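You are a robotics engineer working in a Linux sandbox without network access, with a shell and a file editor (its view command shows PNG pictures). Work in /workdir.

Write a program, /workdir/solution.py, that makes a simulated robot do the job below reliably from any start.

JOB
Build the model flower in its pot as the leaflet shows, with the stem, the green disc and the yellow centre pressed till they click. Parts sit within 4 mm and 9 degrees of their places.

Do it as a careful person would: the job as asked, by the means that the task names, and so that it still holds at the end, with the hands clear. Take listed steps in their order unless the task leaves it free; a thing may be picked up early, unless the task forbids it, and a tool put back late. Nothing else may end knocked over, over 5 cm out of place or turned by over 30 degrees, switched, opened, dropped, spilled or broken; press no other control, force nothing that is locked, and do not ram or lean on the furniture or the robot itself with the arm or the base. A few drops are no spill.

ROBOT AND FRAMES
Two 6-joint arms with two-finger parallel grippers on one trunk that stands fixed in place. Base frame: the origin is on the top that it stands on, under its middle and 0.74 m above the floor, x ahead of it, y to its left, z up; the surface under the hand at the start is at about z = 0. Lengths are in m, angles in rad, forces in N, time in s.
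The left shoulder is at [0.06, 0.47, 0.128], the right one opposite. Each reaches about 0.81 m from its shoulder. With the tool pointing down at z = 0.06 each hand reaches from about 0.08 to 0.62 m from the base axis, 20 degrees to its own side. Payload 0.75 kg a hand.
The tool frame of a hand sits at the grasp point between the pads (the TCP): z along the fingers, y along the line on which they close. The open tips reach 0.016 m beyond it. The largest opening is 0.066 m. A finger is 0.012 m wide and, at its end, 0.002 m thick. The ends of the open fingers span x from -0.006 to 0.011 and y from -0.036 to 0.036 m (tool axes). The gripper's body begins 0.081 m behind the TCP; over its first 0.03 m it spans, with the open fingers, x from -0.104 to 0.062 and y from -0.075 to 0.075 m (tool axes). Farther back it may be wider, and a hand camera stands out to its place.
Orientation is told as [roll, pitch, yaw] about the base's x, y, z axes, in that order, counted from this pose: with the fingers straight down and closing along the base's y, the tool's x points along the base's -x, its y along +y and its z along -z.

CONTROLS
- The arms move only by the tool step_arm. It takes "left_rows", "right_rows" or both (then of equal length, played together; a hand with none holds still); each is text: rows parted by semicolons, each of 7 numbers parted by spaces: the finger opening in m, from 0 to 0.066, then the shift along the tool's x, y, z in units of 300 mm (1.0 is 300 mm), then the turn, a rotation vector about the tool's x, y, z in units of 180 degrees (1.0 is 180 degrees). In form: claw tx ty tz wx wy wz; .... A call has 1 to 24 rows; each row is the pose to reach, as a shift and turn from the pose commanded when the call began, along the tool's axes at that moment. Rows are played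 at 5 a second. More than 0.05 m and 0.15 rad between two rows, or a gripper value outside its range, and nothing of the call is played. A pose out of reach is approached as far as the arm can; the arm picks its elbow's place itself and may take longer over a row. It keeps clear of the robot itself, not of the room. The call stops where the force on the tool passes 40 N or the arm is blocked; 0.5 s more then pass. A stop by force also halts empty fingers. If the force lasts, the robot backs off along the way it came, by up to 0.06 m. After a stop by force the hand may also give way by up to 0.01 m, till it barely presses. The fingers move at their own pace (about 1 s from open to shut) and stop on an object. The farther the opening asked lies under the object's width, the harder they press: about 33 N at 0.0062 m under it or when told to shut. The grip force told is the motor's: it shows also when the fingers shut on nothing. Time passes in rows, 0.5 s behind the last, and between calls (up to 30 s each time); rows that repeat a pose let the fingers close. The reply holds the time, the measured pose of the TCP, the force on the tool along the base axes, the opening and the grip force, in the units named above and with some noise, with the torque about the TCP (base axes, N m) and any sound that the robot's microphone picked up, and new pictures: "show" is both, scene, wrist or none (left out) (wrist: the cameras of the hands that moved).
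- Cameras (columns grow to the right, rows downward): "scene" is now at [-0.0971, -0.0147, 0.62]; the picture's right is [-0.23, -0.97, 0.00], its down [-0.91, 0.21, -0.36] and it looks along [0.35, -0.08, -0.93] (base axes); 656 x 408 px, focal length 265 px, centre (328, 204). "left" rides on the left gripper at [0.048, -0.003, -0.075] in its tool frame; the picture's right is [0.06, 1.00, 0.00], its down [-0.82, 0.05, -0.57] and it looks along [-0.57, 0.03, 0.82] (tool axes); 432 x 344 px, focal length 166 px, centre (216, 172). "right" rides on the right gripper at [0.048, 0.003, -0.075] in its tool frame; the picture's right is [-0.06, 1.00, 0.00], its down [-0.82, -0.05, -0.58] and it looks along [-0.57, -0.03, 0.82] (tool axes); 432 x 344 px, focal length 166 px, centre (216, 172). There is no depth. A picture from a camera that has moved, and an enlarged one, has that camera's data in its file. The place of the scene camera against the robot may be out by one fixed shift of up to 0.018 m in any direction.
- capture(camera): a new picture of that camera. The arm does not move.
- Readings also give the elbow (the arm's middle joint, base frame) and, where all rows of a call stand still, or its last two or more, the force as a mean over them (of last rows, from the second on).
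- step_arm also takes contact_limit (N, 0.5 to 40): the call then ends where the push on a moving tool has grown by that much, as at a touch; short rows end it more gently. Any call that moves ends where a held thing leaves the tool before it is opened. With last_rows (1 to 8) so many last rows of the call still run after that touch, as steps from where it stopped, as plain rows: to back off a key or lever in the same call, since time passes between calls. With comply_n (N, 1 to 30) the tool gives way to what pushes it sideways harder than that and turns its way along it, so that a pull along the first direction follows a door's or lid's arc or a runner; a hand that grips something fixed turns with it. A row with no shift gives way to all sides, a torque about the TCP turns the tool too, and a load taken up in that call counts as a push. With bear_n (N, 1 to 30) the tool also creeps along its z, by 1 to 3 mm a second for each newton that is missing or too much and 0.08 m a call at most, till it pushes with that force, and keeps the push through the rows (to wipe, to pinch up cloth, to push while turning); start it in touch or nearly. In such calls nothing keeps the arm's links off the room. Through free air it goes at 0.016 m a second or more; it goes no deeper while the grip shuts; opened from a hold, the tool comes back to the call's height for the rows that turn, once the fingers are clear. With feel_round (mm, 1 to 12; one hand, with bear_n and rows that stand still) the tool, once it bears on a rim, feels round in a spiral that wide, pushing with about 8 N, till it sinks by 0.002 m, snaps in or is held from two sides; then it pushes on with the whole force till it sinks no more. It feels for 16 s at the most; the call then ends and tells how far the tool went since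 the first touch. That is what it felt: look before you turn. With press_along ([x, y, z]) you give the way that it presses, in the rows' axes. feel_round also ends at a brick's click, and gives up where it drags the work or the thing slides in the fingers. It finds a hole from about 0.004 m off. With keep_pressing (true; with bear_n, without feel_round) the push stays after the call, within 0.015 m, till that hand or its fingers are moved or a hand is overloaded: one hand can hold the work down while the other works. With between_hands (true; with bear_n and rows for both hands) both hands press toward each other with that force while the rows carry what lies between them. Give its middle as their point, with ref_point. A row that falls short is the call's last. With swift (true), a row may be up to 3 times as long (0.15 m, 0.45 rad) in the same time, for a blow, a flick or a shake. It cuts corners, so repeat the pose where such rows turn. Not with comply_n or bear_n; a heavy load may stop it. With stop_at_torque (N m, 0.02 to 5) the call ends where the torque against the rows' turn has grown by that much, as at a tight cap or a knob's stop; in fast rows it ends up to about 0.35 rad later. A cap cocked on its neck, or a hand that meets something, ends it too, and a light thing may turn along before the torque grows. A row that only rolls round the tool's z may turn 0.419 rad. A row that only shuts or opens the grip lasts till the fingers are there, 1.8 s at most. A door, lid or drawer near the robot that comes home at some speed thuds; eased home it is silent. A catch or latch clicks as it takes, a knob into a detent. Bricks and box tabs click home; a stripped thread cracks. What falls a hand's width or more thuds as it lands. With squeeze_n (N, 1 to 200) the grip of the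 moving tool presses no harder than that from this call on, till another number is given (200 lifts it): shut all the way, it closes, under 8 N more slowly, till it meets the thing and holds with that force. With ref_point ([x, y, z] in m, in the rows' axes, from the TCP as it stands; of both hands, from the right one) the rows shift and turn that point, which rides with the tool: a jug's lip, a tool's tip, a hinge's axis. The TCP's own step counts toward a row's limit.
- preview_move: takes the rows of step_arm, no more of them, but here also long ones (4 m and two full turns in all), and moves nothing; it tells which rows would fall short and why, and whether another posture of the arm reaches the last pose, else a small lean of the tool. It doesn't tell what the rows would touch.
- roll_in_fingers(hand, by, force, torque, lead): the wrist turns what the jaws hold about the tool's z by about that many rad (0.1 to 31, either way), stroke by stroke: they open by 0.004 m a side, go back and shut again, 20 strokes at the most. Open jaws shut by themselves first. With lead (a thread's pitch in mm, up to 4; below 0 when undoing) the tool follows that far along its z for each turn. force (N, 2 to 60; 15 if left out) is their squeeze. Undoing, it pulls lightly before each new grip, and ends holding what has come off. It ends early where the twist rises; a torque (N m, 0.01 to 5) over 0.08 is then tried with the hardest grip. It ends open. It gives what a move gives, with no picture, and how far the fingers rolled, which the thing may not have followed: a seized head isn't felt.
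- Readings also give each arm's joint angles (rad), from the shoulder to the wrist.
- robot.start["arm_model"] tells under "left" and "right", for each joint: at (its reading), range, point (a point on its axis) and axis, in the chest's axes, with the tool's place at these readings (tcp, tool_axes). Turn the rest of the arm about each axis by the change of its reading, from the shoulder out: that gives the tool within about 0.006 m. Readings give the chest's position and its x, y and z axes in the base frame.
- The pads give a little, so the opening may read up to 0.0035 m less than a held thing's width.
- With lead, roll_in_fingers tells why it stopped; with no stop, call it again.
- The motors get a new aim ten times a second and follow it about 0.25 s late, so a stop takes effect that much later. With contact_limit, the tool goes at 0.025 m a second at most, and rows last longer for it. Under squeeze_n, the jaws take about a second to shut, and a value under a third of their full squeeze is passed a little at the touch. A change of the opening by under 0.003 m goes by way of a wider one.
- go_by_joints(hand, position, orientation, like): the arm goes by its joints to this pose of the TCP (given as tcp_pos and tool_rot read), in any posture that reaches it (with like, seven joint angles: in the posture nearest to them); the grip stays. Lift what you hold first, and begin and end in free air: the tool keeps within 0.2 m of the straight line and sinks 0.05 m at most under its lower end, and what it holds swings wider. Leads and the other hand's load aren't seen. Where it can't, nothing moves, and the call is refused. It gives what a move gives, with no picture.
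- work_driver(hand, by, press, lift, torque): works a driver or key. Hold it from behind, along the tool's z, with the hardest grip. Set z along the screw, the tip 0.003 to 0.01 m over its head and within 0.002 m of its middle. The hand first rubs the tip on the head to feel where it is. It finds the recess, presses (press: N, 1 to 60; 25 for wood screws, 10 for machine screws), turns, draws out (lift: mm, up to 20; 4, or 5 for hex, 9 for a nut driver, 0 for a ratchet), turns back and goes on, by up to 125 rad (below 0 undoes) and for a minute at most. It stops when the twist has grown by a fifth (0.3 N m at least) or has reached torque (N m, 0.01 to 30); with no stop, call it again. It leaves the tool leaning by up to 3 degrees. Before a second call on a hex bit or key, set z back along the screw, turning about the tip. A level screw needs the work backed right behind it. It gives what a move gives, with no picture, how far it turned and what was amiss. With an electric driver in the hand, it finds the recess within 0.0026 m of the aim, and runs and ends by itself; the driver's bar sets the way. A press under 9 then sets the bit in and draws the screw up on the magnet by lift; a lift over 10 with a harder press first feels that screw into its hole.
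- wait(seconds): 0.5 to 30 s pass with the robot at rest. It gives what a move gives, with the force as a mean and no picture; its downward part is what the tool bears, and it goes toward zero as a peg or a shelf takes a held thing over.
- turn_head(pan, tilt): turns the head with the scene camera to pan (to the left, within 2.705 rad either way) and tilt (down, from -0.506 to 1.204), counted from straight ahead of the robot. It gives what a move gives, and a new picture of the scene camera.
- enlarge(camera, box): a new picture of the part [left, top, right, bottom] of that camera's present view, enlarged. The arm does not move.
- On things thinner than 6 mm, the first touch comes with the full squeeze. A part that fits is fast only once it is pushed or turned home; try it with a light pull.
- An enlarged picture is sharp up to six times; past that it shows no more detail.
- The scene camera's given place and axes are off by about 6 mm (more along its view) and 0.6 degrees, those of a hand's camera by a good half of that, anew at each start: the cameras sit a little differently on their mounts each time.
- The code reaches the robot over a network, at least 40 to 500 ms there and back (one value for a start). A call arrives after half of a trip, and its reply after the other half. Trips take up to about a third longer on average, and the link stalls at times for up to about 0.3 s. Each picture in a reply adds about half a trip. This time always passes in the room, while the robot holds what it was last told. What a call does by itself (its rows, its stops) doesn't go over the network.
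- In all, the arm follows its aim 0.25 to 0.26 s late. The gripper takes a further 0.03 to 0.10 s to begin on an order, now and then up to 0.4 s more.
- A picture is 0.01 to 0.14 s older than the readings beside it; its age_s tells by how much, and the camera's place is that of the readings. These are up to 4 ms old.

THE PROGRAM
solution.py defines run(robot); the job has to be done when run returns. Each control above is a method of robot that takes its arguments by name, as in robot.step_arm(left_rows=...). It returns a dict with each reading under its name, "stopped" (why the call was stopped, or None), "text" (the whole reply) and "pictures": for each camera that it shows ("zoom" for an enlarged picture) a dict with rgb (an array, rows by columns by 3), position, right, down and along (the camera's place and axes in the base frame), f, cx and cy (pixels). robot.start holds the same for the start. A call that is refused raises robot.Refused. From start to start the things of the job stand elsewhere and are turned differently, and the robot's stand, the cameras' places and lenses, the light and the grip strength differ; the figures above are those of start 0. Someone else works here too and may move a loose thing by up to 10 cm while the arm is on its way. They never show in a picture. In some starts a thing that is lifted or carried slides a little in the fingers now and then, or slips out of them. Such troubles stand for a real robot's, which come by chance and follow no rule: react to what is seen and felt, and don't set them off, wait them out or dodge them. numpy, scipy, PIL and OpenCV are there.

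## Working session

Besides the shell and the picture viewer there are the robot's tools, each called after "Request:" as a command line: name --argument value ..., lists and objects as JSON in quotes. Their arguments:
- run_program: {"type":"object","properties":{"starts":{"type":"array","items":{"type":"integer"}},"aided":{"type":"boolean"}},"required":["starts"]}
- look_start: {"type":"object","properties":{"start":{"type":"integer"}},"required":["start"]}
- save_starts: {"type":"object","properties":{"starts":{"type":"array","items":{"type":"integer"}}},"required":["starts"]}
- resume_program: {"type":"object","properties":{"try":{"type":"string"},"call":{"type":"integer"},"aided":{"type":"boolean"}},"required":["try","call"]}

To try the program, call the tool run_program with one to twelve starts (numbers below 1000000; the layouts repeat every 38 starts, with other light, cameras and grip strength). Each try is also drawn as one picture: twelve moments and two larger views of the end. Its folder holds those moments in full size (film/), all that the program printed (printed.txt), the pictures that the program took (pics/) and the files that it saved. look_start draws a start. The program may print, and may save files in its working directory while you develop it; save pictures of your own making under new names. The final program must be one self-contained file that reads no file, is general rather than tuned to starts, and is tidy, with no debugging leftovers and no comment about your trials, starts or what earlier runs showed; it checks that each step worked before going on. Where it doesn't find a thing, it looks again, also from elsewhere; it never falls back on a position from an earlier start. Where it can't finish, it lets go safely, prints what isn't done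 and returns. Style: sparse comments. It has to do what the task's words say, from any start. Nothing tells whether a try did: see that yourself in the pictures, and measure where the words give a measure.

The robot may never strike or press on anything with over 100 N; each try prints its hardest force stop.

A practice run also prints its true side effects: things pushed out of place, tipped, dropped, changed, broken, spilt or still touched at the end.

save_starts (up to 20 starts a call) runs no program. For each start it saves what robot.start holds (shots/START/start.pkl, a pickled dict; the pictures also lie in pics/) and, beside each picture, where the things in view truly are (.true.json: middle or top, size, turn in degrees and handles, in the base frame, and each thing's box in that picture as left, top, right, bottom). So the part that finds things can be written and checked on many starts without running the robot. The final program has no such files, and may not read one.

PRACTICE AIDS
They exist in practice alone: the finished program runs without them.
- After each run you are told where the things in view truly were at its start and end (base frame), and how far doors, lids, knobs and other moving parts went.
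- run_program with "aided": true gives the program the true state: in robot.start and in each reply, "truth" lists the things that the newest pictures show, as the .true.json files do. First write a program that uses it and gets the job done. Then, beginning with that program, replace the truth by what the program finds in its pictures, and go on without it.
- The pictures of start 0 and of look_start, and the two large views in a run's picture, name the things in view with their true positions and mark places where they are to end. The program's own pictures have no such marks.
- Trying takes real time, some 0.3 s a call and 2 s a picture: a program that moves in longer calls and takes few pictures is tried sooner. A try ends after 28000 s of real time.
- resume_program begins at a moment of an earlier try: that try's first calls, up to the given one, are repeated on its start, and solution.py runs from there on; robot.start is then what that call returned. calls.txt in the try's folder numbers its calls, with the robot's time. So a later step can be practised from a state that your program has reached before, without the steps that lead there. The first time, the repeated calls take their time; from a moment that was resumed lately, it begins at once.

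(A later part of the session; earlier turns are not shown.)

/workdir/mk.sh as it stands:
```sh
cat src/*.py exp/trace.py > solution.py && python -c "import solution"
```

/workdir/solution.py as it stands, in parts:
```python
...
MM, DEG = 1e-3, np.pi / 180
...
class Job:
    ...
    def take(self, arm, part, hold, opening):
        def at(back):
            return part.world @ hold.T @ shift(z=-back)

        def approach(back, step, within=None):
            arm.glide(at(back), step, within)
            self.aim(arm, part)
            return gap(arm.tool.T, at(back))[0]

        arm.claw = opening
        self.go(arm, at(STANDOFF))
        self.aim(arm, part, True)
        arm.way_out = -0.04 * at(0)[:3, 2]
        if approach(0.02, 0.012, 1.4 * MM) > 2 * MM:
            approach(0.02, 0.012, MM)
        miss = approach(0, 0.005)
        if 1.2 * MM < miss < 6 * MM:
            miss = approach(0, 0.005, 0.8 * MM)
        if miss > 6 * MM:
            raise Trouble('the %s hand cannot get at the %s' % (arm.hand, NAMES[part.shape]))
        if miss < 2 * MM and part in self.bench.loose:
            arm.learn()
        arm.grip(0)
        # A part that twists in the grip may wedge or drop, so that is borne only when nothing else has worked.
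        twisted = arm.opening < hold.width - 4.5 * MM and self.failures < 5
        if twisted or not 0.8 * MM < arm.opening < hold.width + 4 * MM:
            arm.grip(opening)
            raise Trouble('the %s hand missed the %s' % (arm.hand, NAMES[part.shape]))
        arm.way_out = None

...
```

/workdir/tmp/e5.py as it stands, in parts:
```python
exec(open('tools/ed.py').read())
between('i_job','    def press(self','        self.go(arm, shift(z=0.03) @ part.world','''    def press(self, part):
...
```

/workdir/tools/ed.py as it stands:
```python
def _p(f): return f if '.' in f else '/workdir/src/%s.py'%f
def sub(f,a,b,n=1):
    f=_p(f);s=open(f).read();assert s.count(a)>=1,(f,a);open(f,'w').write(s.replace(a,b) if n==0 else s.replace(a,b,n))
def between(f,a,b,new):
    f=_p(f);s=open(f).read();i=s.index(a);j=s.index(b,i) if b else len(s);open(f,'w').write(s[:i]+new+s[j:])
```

View /workdir/tmp/a.png

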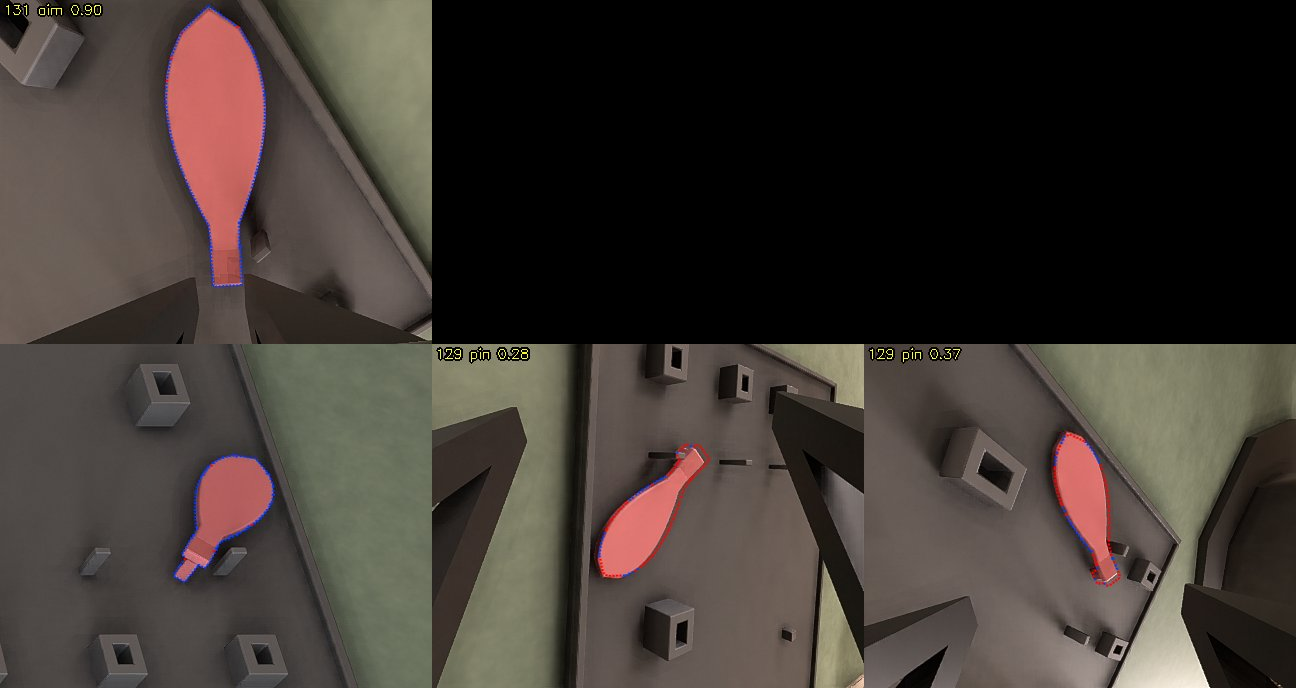

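```bash
cd /workdir && ls runs/041_start3085 | head -20; cat exp/trace.py | head -130; cat tools/lg.py
```

```text
calls.txt
film
film.png
keep.pkl
log.txt
o001.jpg
o002.jpg
o003.jpg
o004.jpg
o005.jpg
o006.jpg
o007.jpg
o008.jpg
o009.jpg
o010.jpg
o011.jpg
o012.jpg
o013.jpg
o014.jpg
o015.jpg

import pickle, time, re, traceback
np.set_printoptions(precision=3,suppress=True,linewidth=170)
LOG=[];KEEP=[];_n=[0];NOW=[0];LAST=[[]];TR=[None]
def log(*a): LOG.append('%5.0f '%NOW[0]+' '.join(map(str,a)))
def ps(T): return '%s %s'%((T[:3,3]*1e3).round(1),Rotation.from_matrix(T[:3,:3]).as_euler('xyz',degrees=True).round(1))
def draw(view,sights,text=''):
    im=np.clip(view.rgb,0,255).astype('u1')
    for si in sights:
        if si.view is not view: continue
        for (P,n,e,c),m in zip(si.sets,si.matches()):
            uv=view.pixels(apply(view.seen(si.node),P))
            for a,b in zip(np.clip(uv,-9,3000),m):
                cv2.circle(im,tuple(np.round(a*16).astype(int).tolist()),9,(0,60,255) if b>0.5 else (255,0,0),-1,cv2.LINE_AA,4)
    cv2.putText(im,text,(3,14),0,0.45,(0,0,0),3);cv2.putText(im,text,(3,14),0,0.45,(255,255,0),1)
    return im
def dump(text,S=None):
    S=S or LAST[0];_n[0]+=1;A=[];sc=[]
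    for s in S: s.measure(3)
    for v in {id(s.view):s.view for s in S}.values():
        own=[s for s in S if s.view is v];t='%.2f'%own[0].score()+('/%.2f'%tally(own[1:]) if own[1:] else '');sc.append(t)
        im=draw(v,S,'%d %s %s'%(_n[0],text,t));im=im[max(im.shape[0]-344,0)//2:,max(im.shape[1]-432,0)//2:][:344,:432];A.append(np.pad(im,((0,344-im.shape[0]),(0,432-im.shape[1]),(0,0))))
    if A: cv2.imwrite('o%03d.jpg'%_n[0],np.hstack(A)[...,::-1],[1,85])
    return '#%d %s %s'%(_n[0],text,' '.join(sc))
_fit=fit
def fit(sights,*a,**k): LAST[0]=sights;return _fit(sights,*a,**k)
def after(cls,name,f,pre=None):
    g=getattr(cls,name)
    def w(*a,**k):
        r=None
        if pre: log(pre(*a))
        try: r=g(*a,**k);return r
        finally:
            if f:
                try: log(f(r,*a))
                except Exception: log(traceback.format_exc()[-300:])
    setattr(cls,name,w)
def er(a): return 'e%s%s'%((a.offset*1e3).round().astype(int),(rotvec(a.twist)/DEG).round().astype(int))
def hs(h): return '%s:%s/%.0f:%.0f%s'%(h.hand[0],h.zone,h.width*1e3,np.arctan2(-h.T[0,2],-h.T[2,2])/DEG if h.zone in('root','blade') else np.arccos(-h.T[2,2])/DEG,'+' if h.T[1,1]>0 else '-')
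_heard=Job.heard
def heard(s,r):
    NOW[0]=r['t'];_heard(s,r)
    ex=[l for l in r['text'].split('\n') if not re.match(r'(t:|stops so far|left_|right_|chest|head |truth|left joints|right joints)',l)]
    if ex: log('   >>',' | '.join(ex)[:200])
Job.heard=heard
HOLD=[None]
def _pt(j,a,p,h,o): HOLD[0]=h;return 'take %s %s open %.0f'%(NAMES[p.shape],hs(h),o*1e3)
after(Job,'take',lambda r,j,a,*_:'  gripped %.1f'%(a.opening*1e3),_pt)
after(Job,'aim',lambda r,j,a,p,*_:'  %s %s %s'%(dump('aim'),ps(inv(p.world@HOLD[0].T)@a.tool.T),er(a)))
after(Job,'find_load',lambda r,j,a,*_:'  %s %s op %.1f'%(dump('load'),ps(inv(a.hold.T)@inv(a.held.T)),a.opening*1e3))
after(Job,'watch',lambda r,j,a,s,*_:'  %s %s tip%s %s %s'%(dump('watch'),ps(inv(s.world)@a.held.world),(apply(inv(s.world)@a.held.world,EZ*a.held.shape.low[2])[:2]*1e3).round(1),er(a),er(j.other(a))))
after(Job,'sits',lambda r,j,a,p,s:'  %s %s %s'%(dump('sits'),ps(inv(s.world)@p.world),r))
after(Job,'find_socket',lambda r,j,a:dump('socket'))
J=[None];SEAT=[None]
def _pe(j,a,s): J[0]=j;SEAT[0]=s;return 'enter'
after(Job,'enter',None,_pe)
def _pk(r,a,T,f):
    if not a.held: return 'push %s %s'%(f,((a.tool.T-T)[:3,3]*1e3).round(1))
    return 'peck %s %s'%(f,(np.r_[foot_of(a.held,SEAT[0]),(inv(SEAT[0].world)@a.held.world)[2,3]]*1e3).round(1))
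after(Arm,'push',_pk)
after(Arm,'learn',lambda r,a:'learn %s %s %s bias %s'%(a.hand[0],(a.zero/DEG).round(1),er(a),(a.bias*1e3).round().astype(int).ravel()))
after(Job,'press',None,lambda j,p:'PRESS '+NAMES[p.shape])
after(Job,'secure',None,lambda j,p:'SECURE '+NAMES[p.shape])
after(Job,'search',None,lambda j,s:'SEARCH '+NAMES[s])
after(Job,'lay_aside',None,lambda j,a:'ASIDE')
after(Bench,'pin_down',lambda r,b,p,*s:'%s %s %s %.2f'%(dump('pin'),NAMES[p.shape],ps(p.world),r))
after(Planner,'plan',lambda r,p,*_:'plan '+(' '.join(s.kind+' '+hs(s.hold) for s in r) if r else 'NONE'))
_ov=Bench.overview
def overview(b): b.last=_ov(b);return b.last
Bench.overview=overview
def _sv(r,b,*_):
    S=[Sight(b.last,n,b.blockers+b.limbs) for n in b.things if n.shape.tint];_n[0]+=1
    for s in S: s.measure(3)
    cv2.imwrite('o%03d.jpg'%_n[0],draw(b.last,S)[...,::-1],[1,88])
    KEEP.append((_n[0],[(k,ALLS.index(n.shape),n.world) for k,L in (('f',[b.pot,b.leaflet]+b.boards),('b',b.built),('l',b.loose)) for n in L]))
    return '#%d survey built %d loose %d missing %s pot %s'%(_n[0],len(b.built),len(b.loose),[b.missing(s) for s in COUNTS],ps(b.pot.T))
ALLS=[POT,LEAFLET,*BOARDS,*COUNTS]
after(Bench,'survey',_sv)
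import io
SNAP=[];PIC=[0];ROBOT=[None]
SHAPES=ALLS+[PALM,UPPER_LINK,FORE_LINK,PLATE,TURRET,MAST,FINGERS[1],FINGERS[-1]]
_vi=View.__init__
def vinit(s,p,*e): _vi(s,p,*e);s.index=p.get('index')
View.__init__=vinit
View.__getstate__=lambda s:{**s.__dict__,'rgb':None,'maps':{}}
class PK(pickle.Pickler):
    def persistent_id(s,o):
        if o is ROBOT[0]: return 'robot'
        if isinstance(o,Shape): return SHAPES.index(o)
        if isinstance(o,type) and o.__name__ in ('Job','Arm','Bench','Node','View','Hold','Step'): return o.__name__
def snap(cls,name):
    g=getattr(cls,name)
    def w(*a,**k):
        try: b=io.BytesIO();PK(b).dump((a[0],()) if name=='survey' else a);SNAP.append((name,_n[0]+1,PIC[0],b.getvalue()))
        except Exception: log(traceback.format_exc()[-300:])
        return g(*a,**k)
    setattr(cls,name,w)
for _c,_m in ((Job,'aim'),(Job,'find_load'),(Job,'watch'),(Job,'sits'),(Bench,'pin_down'),(Bench,'survey')): snap(_c,_m)
class Counted:
    def __init__(s,r): s.r=r;s.start=r.start;s.Refused=r.Refused
    def __getattr__(s,n):
        def f(**k):
            r=getattr(s.r,n)(**k)
            for p in (r.get('pictures') or {}).values(): p['index']=PIC[0];PIC[0]+=1
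            return r
        return f
_print=print
def print(*a): log('!!',*a)
_run=run
def run(robot):
    t=time.time()
    ROBOT[0]=Counted(robot)
    try: _run(ROBOT[0])
    except Exception: log('CRASH',traceback.format_exc()[-900:])
    log('real %.0f cpu %.0f'%(time.time()-t,time.process_time()))
    r=robot.capture(camera='scene')
    if 'truth' in r: log('truth',[(o['name'][6:10],o['centre'],o['yaw'],o['tilt']) for o in r['truth'] if 'yaw' in o and o['centre'][2]>.03])
    open('log.txt','w').write('\n'.join(LOG)+'\n');pickle.dump(KEEP,open('keep.pkl','wb'));pickle.dump(SNAP,open('snap.pkl','wb'))
    _print([l for l in LOG if '!!' in l or 'CRASH' in l][-1][:300])
import sys,re
# condensed log: lg.py run start [t0 t1]
f='runs/%s_start%s/log.txt'%(sys.argv[1],sys.argv[2]);t0,t1=(list(map(float,sys.argv[3:5]))+[1e9])[:2] if len(sys.argv)>3 else (0,1e9)
out=[];aim=None
def nums(s): return [[float(x) for x in g.split()] for g in re.findall(r'\[([-\d\. e]+)\]',s)]
def v(a,d=1): return ','.join(('%.*f'%(d,x)).replace('-0.0','0').replace('0.0','0') if abs(x)<.05 else '%.*f'%(d,x) for x in a)
for l in open(f):
    m=re.match(r'\s*(\d+) +(.*)',l)
    if not m: out.append('\n'+l.rstrip());continue
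    t,s=int(m[1]),re.sub(' +',' ',m[2]);w=s.split()
    if not t0<=t<=t1: continue
    k=w[1] if w[0][0]=='#' else w[0]
    if k=='aim': n=nums(s);aim='aim%s(%s)%s'%(w[0],v(n[0]),w[2][1:]);continue
    if aim: out.append(aim);aim=None
    if k=='survey': out.append('\n%d %s b%s l%s pot(%s;%.0f)'%(t,w[0],w[3],w[5],v(nums(s)[-2][:2],0),nums(s)[-1][2]))
    elif k=='pin': n=nums(s);out.append('pin%s %s(%s;%s)%s'%(w[0],re.search('[a-z]{4,}',s)[0],v(n[0],0),v(n[1],0),w[-1][1:]))
    elif k=='plan': out.append('<'+' '.join(w[1:]).replace('insert','ins').replace('root/','r').replace('blade/','b')+'>')
    elif k in('take','learn','enter'): pass
    elif k in('peck','push'): out.append('%s%s(%s)'%(k[:2],w[1],v(nums(s)[0])))
    elif k=='gripped': out.append('g'+w[1])
    elif k=='load':
        n=nums(s)
        if max(map(abs,n[0]))>2.5 or max(map(abs,n[1]))>6 or float(w[2])<.6: out.append('load%s(%s;%s)%s'%(w[0],v(n[0],0),v(n[1],0),w[2][1:]))
    elif k=='watch':
        n=nums(s);sc=[float(x) for x in re.findall(r'\b[01]\.\d\d\b',s.split('[')[0])]
        out.append('w%s(%s,%.1f)%s'%(w[0],v(n[2]),n[0][2],'?' if min(sc)<.3 else ''))
    elif k=='sits': n=nums(s);out.append('sits%s(%s;%s)%s'%(w[0],v(n[0]),v(n[1],0),w[-1][0]))
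    elif k=='>>':
        m=re.search(r'(\w+) hand\).* at (\d+) N',s)
        out.append('STOP%s%s'%(m[1][0],m[2]) if m else 'BODY' if "robot's body" in s else s[3:90])
    elif k=='truth': pass
    else: out.append(s.replace('Setback: ','')[:110])
print(' '.join(out))
```

```bash
cd /workdir && awk '$1>=968 && $1<=982' runs/041_start3085/log.txt | cut -c1-420; cat src/h_holds.py
```

```text
  969 #129 pin 0.92 0.28 0.37 petal [ 271.9 -359.1   16.8] [  0.4  19.7 -38.8] 0.89
  969 plan pick r:root/9:-20- insert r:root/9:-20-
  969 take petal r:root/9:-20- open 13
  973   #130 aim 0.93 [  1.2  -3.5 -61.1] [ 0.3  0.3 -0.1] e[2 0 0][0 0 0]
  976   #131 aim 0.90 [ -0.   -1.4 -21.2] [-0.2 -0.3  0. ] e[3 1 0][0 0 0]
  978    >> stopped in row 7 (right hand): the force on the tool passed its limit at 45 N (the readings are from after the stop); the commanded pose is now the measured one
  979   gripped 15.2
  979 !! Setback: the right arm stopped in row 7 (right hand): the force on the tool passed its limit at 45 N (the readings are from after the stop); the commanded pose is now the measured one.


# ---------------------------------------------------------------- ways to hold the parts

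NEVER = np.inf
STANDOFF, HOVER, LIFT = 0.06, 0.024, 0.03


@dataclasses.dataclass(eq=False)
class Hold:
    """A hand on a part: the tool's pose in the part's frame, and how ill that suits putting the part in."""
    hand: str
    T: np.ndarray
    zone: str
    width: float
    cost: float
    shaky: bool = False
    square: object = None

    @property
    def shut(self):
        """The hold once the pads have turned the part square to them."""
        return self.square or self


def pinch(point, closing, down, lean, depth):
    """Both tool poses that lean from down and reach depth (mm) past the point (mm) with their lowest corner."""
    approach = rot(closing * lean * DEG) @ down
    angle = max(abs(lean) * DEG, 1e-3)
    inset = min(depth / 2 / np.sin(angle), 5)
    back = depth / np.cos(angle) - inset * np.tan(angle)
    for y in (closing, -closing):
        R = np.c_[np.cross(y, approach), y, approach]
        on_tool = TIP + np.array([np.sign(R[:, 0] @ down) * (5 - inset), 0, -back]) * MM
        yield pose(R, np.multiply(point, MM) - R @ on_tool)


def holds(zone, width, point, depth, ways, leans, cost=lambda lean, T: NEVER):
    return [Hold(hand, T, zone, width * MM, cost(lean, T)) for hand in HANDS for closing, down in ways
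            for lean in leans for T in pinch(point, closing, down, lean, depth)]


def all_round(down, step=30):
    return [(rot(EZ * a * DEG) @ EY, rot(EZ * a * DEG) @ down) for a in range(0, 360, step)]


def blade_holds(width, thick, point, slope, by_edges, by_faces):
    along, _, normal = rot(-EY * slope * DEG).T
    flat = [(normal, rot(normal * a * DEG) @ -along) for a in range(-120, 121, 30)]
    return (holds('blade', width, point, 3.3, [(EY, -normal)], range(-45, 46, 15), lambda lean, T: by_edges)
            + holds('blade', width, point, 3.3, [(EY, normal)], range(-40, 41, 20))
            + holds('blade', thick, point, 4, flat, [0], lambda lean, T: by_faces)
            + [dataclasses.replace(hold, shaky=True) for d in (-16, 11) for hold in
               holds('blade', 0.88 * width, point + d * along, 3.3, [(EY, -normal), (EY, normal)], (-30, 0, 30))]
            + [hold for d, out in ((-0.9, 0.21), (-0.45, 0.41), (0, 0.5), (0.45, 0.44)) for s in (EY, -EY) for hold in
               holds('margin', thick, point + width * (d * along + out * s), 7, [(normal, -s)], (-25, 0, 25))])


HOLDS = {
    STEM: holds('middle', 15.8, (0, 0, 60), 9, all_round(-EX), (-45, -30, 0),
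                lambda lean, T: (lean + 45) / 45 + 2 * (T[2, 0] < 0))
    + holds('foot', 15.8, (0, 0, 14), 9, all_round(-EX), (0, 30)),
    LEAF: holds('root', 10, (-2.5, 0, 10), 5, [(EY, -EZ)], (-60, -45, -30, -15, -6, 0, 6, 12, 20), lambda lean, T: 0)
    + holds('root', 10, (0, 0, 8), 4, [(EY, EX)], (-15, 0, 15))
    + holds('root', 6, (0, 0, -9), 5, [(EY, EZ)], range(-60, 61, 20))
    + blade_holds(33.8, 3.5, (34.9, 0, 38), 38, 4, 4),
    DISC: holds('peg', 9, (0, 0, 5), 4.2, all_round(-EZ), (10, 25, 40), lambda lean, T: lean / 50)
    + holds('rim', 58, (0, 0, -5), 7, all_round(-EZ), (20, 50), lambda lean, T: 1.5)
    + holds('hub', 19.5, (0, 0, -24), 5, all_round(EZ, 45), (20, 60)),
    PETAL: holds('root', 9.4, (2, 0, 2), 3.6, [(EY, -EZ)], range(-50, 11, 10), lambda lean, T: abs(lean + 15) / 70)
    + holds('root', 9.4, (-0.5, 0, 2), 3.6, [(EY, -EZ)], (20, 28, 36, 45), lambda lean, T: lean / 45)
    + holds('root', 4.6, (0, 0, -6), 4, [(EY, EZ)], range(-40, 41, 20))
    + blade_holds(26.4, 3, (40, 0, 8.3), 11, 8, NEVER),
    CENTRE: holds('rim', 46, (0, 0, 12), 5.5, all_round(-EZ), (10, 25, 40), lambda lean, T: lean / 50)
    + holds('hub', 21.9, (0, 0, 2), 3.3, all_round(EZ, 45), (10, 40))
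    + holds('hub', 22, (0, 0, 11), 2, [(EZ, down) for _, down in all_round(EX)], [0]),
}
# Where each part is pressed.
TOPS = {STEM: (0, 0, 119.2), LEAF: (-2.5, 0, 15.3), DISC: (0, 0, 9.5), PETAL: (-1, 0, 3.8), CENTRE: (0, 0, 22)}


def askew(hold, angle):
    """The hold leant sideways, for a part that lies awkwardly."""
    pivot = TIP - (3 * MM + hold.width / 2 * abs(np.sin(angle))) * EZ
    T = hold.T @ pose(p=TIP - 3 * MM * EZ) @ turn(EX, angle) @ pose(p=-pivot)
    return dataclasses.replace(hold, T=T, width=hold.width * np.cos(angle) + 6 * MM * abs(np.sin(angle)), square=hold)


def freeing(hold):
    """The opening that lets go of a part."""
    return min(hold.width + (0.004 if hold.width < 0.0095 else 0.012), FULL_OPEN)


def shortfall(T, width):
    """How far the fingertips of a tool at T reach below a part's shoulder, and so keep it from its seat."""
    return max(0, *(-lowest(T @ shift(y=s * width / 2), TIPS[s]) for s in (1, -1)))


def strain(q):
    return 0.4 * abs(q[3]) + 0.1 * abs(q[5]) + ramp(q[4], 0.6, 0.25) + ramp(q[2], 0.95, 0.6) + ramp(abs(q[5]), 2.7, 3)


def risk(room):
    return NEVER if room < -1.5 * MM else max(4 - room / MM, 0) ** 2 / 9


def gripper(T, opening):
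    return [Node(T, shape=PALM)] + [Node(T @ shift(y=s * opening / 2), shape=FINGERS[s]) for s in (1, -1)]


Step = collections.namedtuple('Step', 'kind hold where')


class Planner:
    """Finds the cheapest chain of picking, passing, setting down and putting in for one part."""
    PASS, REST, ASKEW, ASIDE = 3.5, 3.0, 4.0, 16.0

    def __init__(self, bench, part, seats, doubts, rng):
        self.bench, self.part, self.shape = bench, part, part.shape
        self.seats, self.doubts, self.rng = seats, doubts, rng
        self.others = [node for node in bench.things if node is not part]
        self.spaces = {arm.hand: Space(arm, self.others, bench.wall) for arm in bench.arms}
        self.finish, self.on_spot = functools.cache(self.finish), functools.cache(self.on_spot)

    def through(self, hold, stops, opening, margin=0.12):
        """The cost of passing tool poses, each with the extra room that it needs."""
        joints, space = [], self.spaces[hold.hand]
        for T, _ in stops:
            joints.append(ik(hold.hand, T, margin))
            if joints[-1] is None or np.abs(joints[-1] - joints[0]).max() > 1:
                return NEVER
        room = 1.0
        for T, extra in stops:
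            room = min(room, space.hand_room(T, opening, hold.width) - extra * MM)
            if risk(room) == NEVER:
                return NEVER
        return risk(min(room, space.arm_room(joints[0]) - 0.012)) + max(map(strain, joints))

    def pick(self, hold, at):
        """Cost and opening for taking the part where it lies."""
        T, best = at @ hold.T, (NEVER, None)
        stops = [(T @ shift(z=-back), extra) for back, extra in ((0, 0), (STANDOFF, 7), (0.012, 2), (0.03, 2))]
        stops += [(shift(z=up) @ T, 2) for up in (2.5 * MM, LIFT)]
        awkward = 6 * hold.shaky + 6 * T[2, 1] ** 2 + 14 * ramp(abs((at @ hold.shut.T)[2, 1]), 0.64, 0.85)
        for more, price in ((4, 1.5), (7, 0.6), (15, 0)) if T[2, 2] < -0.4 else ():
            opening = min(hold.width + more * MM, FULL_OPEN)
            price += 1.5 * sum(bad.kind == 'pick' and abs(bad.where - opening) < MM for bad in self.doubts)
            cost = price + awkward + self.through(hold, stops, opening)
            if cost >= best[0]:
                break
            best = cost, opening
        return best

    def insertion(self, hold, at):
        if hold.cost == NEVER or (self.shape is PETAL and shortfall(hold.T, hold.width) > ENTRY[PETAL] - 4.4 * MM):
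            return NEVER
        T = at @ shift(z=ENTRY[self.shape] - 6 * MM) @ hold.T
        stops = [(T, -2), (shift(z=HOVER + 6 * MM) @ T, 5), (T @ shift(z=-0.04), 0), (shift(z=0.008) @ T, 0)]
        if hold in HOLDS[self.shape]:
            cost = self.through(hold, stops, freeing(hold))
        else:
            cost = self.through(hold, [(T, extra - 2) for T, extra in stops], freeing(hold), 0.05)
        if cost < NEVER and self.shape is LEAF:
            eye = T @ self.spaces[hold.hand].arm.eye.T
            cost += 12 * hidden(eye[:3, 3], apply(at, LEAF.points), self.bench.built).mean()
        return hold.cost + cost

    def finish(self, hold):
        """Cost and seat for putting the part in with this hold."""
        cost, seat = min(((self.insertion(hold, seat.world) + extra, seat) for seat, extra in self.seats.items()),
                         key=lambda option: option[0])
        if self.shape is DISC and hold in HOLDS[DISC]:
            # The hidden socket may lie an eighth of a turn further round.
            cost = max(cost, min(self.insertion(hold, s.world @ turn(EZ, np.pi / 4)) for s in self.seats))
        return cost + self.doubt('insert', hold), seat

    def pressing(self, whim):
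        """The closed fingertips' hold for pressing the part down, and the opening with which to come over it."""
        options = []
        for hold in holds('top', 0, TOPS[self.shape], 0.5, all_round(-EZ), (5, 20, 35, 50)):
            T = self.part.world @ hold.T
            own = min(self.shape.distance(apply(hold.T, finger.dots)).min() for finger in FINGERS.values())
            cost = self.through(hold, [(T, -2)], 0) + risk(own + 2 * MM) + 3 * hold.T[2, 2] + whim()
            options += [(cost + price + self.through(hold, [(shift(z=0.03) @ T, 3)], opening), hold, opening)
                        for opening, price in ((0.04, 0), (0.014, 1.5)) if cost < NEVER]
        cost, *best = min(options, key=lambda option: option[0], default=[NEVER])
        if cost == NEVER:
            raise Trouble('cannot get at the %s to press it' % NAMES[self.shape])
        return best

    def doubt(self, kind, hold):
        return sum(2.5 / (1 + (gap(hold.T, bad.hold.T)[1] / 0.3) ** 2) for bad in self.doubts
                   if (bad.kind, bad.hold.hand, bad.hold.zone) == (kind, hold.hand, hold.zone))

    def spots(self):
        """Poses in which the part would lie flat and free, the roomiest first."""
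        P = Cloud(self.others + [node for arm in self.bench.arms for node in arm.base], self.bench.wall).P
        found = []
        for x, y, yaw in self.rng.uniform((0.06, -0.42, 0), (self.bench.wall - 0.2, 0.42, 2 * np.pi), (1500, 3)):
            T = resting(self.shape, turn(EZ, yaw) @ RESTS[self.shape][0], np.array([x, y, 0]))
            near = P[(np.abs(P[:, 0] - x) < 0.12) & (np.abs(P[:, 1] - y) < 0.12)]
            R = rot(EZ * yaw)[:2, :2]
            own = apply(T, self.shape.points)[:, :2] @ R
            flat = near[:, :2] @ R
            away = np.maximum(own.min(0) - flat, flat - own.max(0)).max(1)
            free = away[near[:, 2] > 6.5 * MM].min(initial=0.05)
            if free > 0.012:
                found.append((-min(free, 0.035), len(found), shift(z=near[away < 0.005, 2].max(initial=0)) @ T))
        return [T for _, _, T in sorted(found)[:300]]

    def on_spot(self, hold, index):
        return self.pick(hold, self.spots[index])[0]

    def rest(self, first, second):
        """Cost and pose for setting the part down so that it can be taken with the second hold."""
        best, tried = (NEVER, None), 0
        for index, T in enumerate(self.spots):
            if all(ik(h.hand, T @ h.T, 0.1) is not None for h in (first, second)):
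                cost = self.on_spot(second, index) + 0.5 * self.on_spot(first, index)
                best = min(best, (cost, T), key=lambda option: option[0])
                tried += 1 if cost == NEVER else 5
                if tried > 60:
                    break
        return best

    def meeting(self, first, second):
        """Cost and pose of the part for passing it from the first hold to the second."""
        giver = np.vstack([apply(node.T, node.shape.dots) for node in gripper(first.T, freeing(first))])
        room = min(node.shape.distance(apply(inv(node.T), giver)).min()
                   for back in (0, 0.03) for node in gripper(second.T @ shift(z=-back), second.width + 0.015))
        best, found = (NEVER, None), 0
        if room < 6 * MM:
            return best
        across = unit(sum(-SIDE[h.hand] * h.T[:3, 2] for h in (first, second)))
        facing = Rotation.align_vectors([EY], [across])[0].as_matrix()
        for _ in range(120):
            R = rot(self.rng.normal(0, 0.3, 3)) @ rot(EY * self.rng.uniform(0, 2 * np.pi)) @ facing
            T = pose(R, self.rng.uniform((0.1, -0.22, 0.1), (0.42, 0.22, 0.38)))
            if all(ik(h.hand, T @ h.T, 0.15) is not None for h in (first, second)):
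                cost = 3 * T[2, 3] + risk(self.spaces['left'].things.room(T, self.shape) - 0.025) + 0.5 * sum(
                    self.through(h, [(T @ h.T @ shift(z=-back), 24) for back in (0, STANDOFF)], FULL_OPEN, 0.15)
                    for h in (first, second))
                best = min(best, (cost + risk(room - 8 * MM), T), key=lambda option: option[0])
                found += cost < NEVER
                if found > 5:
                    break
        return best

    def changes(self, hold):
        """The holds that can follow on this one, and how."""
        def from_above(h):
            return (RESTS[self.shape][0] @ h.T)[2, 2] < -0.4

        for other in filter(lambda h: h.zone != 'margin', HOLDS[self.shape]):
            if from_above(hold) and from_above(other):
                yield self.REST + self.doubt('pick', other), 'rest', other
            if other.hand != hold.hand and other.zone != hold.zone and other.T[:3, 2] @ hold.T[:3, 2] < 0.35:
                yield self.PASS, 'pass', other

    def plan(self, held=None):
        """The steps from where the part lies, or from the hold that has it, to its seat."""
        queue, order, done, budget = [], itertools.count(), set(), 250

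        def offer(cost, ahead, kind, hold, steps, before=None):
            if cost + ahead < NEVER:
                heapq.heappush(queue, (cost + ahead, next(order), cost, kind, hold, steps, before))

        def offer_picks(cost, ways):
            for way in ways:
                price, opening = self.pick(way, self.part.world)
                offer(cost + price + self.doubt('pick', way), 0, 'reached', way.shut, [Step('pick', way, opening)])

        def ahead_of(hold):
            return min(self.finish(hold)[0], self.REST + 4)

        if held:
            offer(0, 0, 'reached', held, [])
        else:
            offer_picks(0, HOLDS[self.shape])
            for k in (1, 2, 3):
                offer(self.ASKEW + k, 3, 'askew', None, [], 15 * k * DEG)
        while queue:
            _, _, cost, kind, hold, steps, before = heapq.heappop(queue)
            if kind == 'finished':
                return steps
            if kind == 'askew':
                offer_picks(cost, [askew(way, s * before) for way in HOLDS[self.shape] for s in (1, -1)])
            elif kind == 'spread':
                for price, change, other in self.changes(hold):
                    offer(cost + price + self.doubt(change, other), 1.5 + ahead_of(other), change, other, steps, hold)
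            elif kind == 'reached' and hold not in done:
                done.add(hold)
                price, seat = self.finish(hold)
                offer(cost + price, 0, 'finished', hold, steps + [Step('insert', hold, seat)])
                offer(cost + self.ASIDE, 0, 'finished', hold, steps + [Step('aside', hold, None)])
                offer(cost, self.REST + 1.5, 'spread', hold, steps, None)
            elif hold not in done and budget > 0:
                price, where = (self.rest if kind == 'rest' else self.meeting)(before, hold)
                offer(cost + price, ahead_of(hold), 'reached', hold, steps + [Step(kind, hold, where)], None)
                budget -= 1
        raise Trouble('no way found to take up the %s' % NAMES[self.shape])
```

```bash
cd /workdir && python3 - <<'E'
exec(open('tools/ed.py').read())
sub('i_job',"if approach(0.02, 0.012, 1.4 * MM) > 2 * MM:","if approach(0.02, 0.012, 1.4 * MM) > min(2 * MM, (opening - hold.width) / 4):")
E
sh mk.sh; grep -n "opening - hold.width) / 4" solution.py
```

```text
1906:        if approach(0.02, 0.012, 1.4 * MM) > min(2 * MM, (opening - hold.width) / 4):
```

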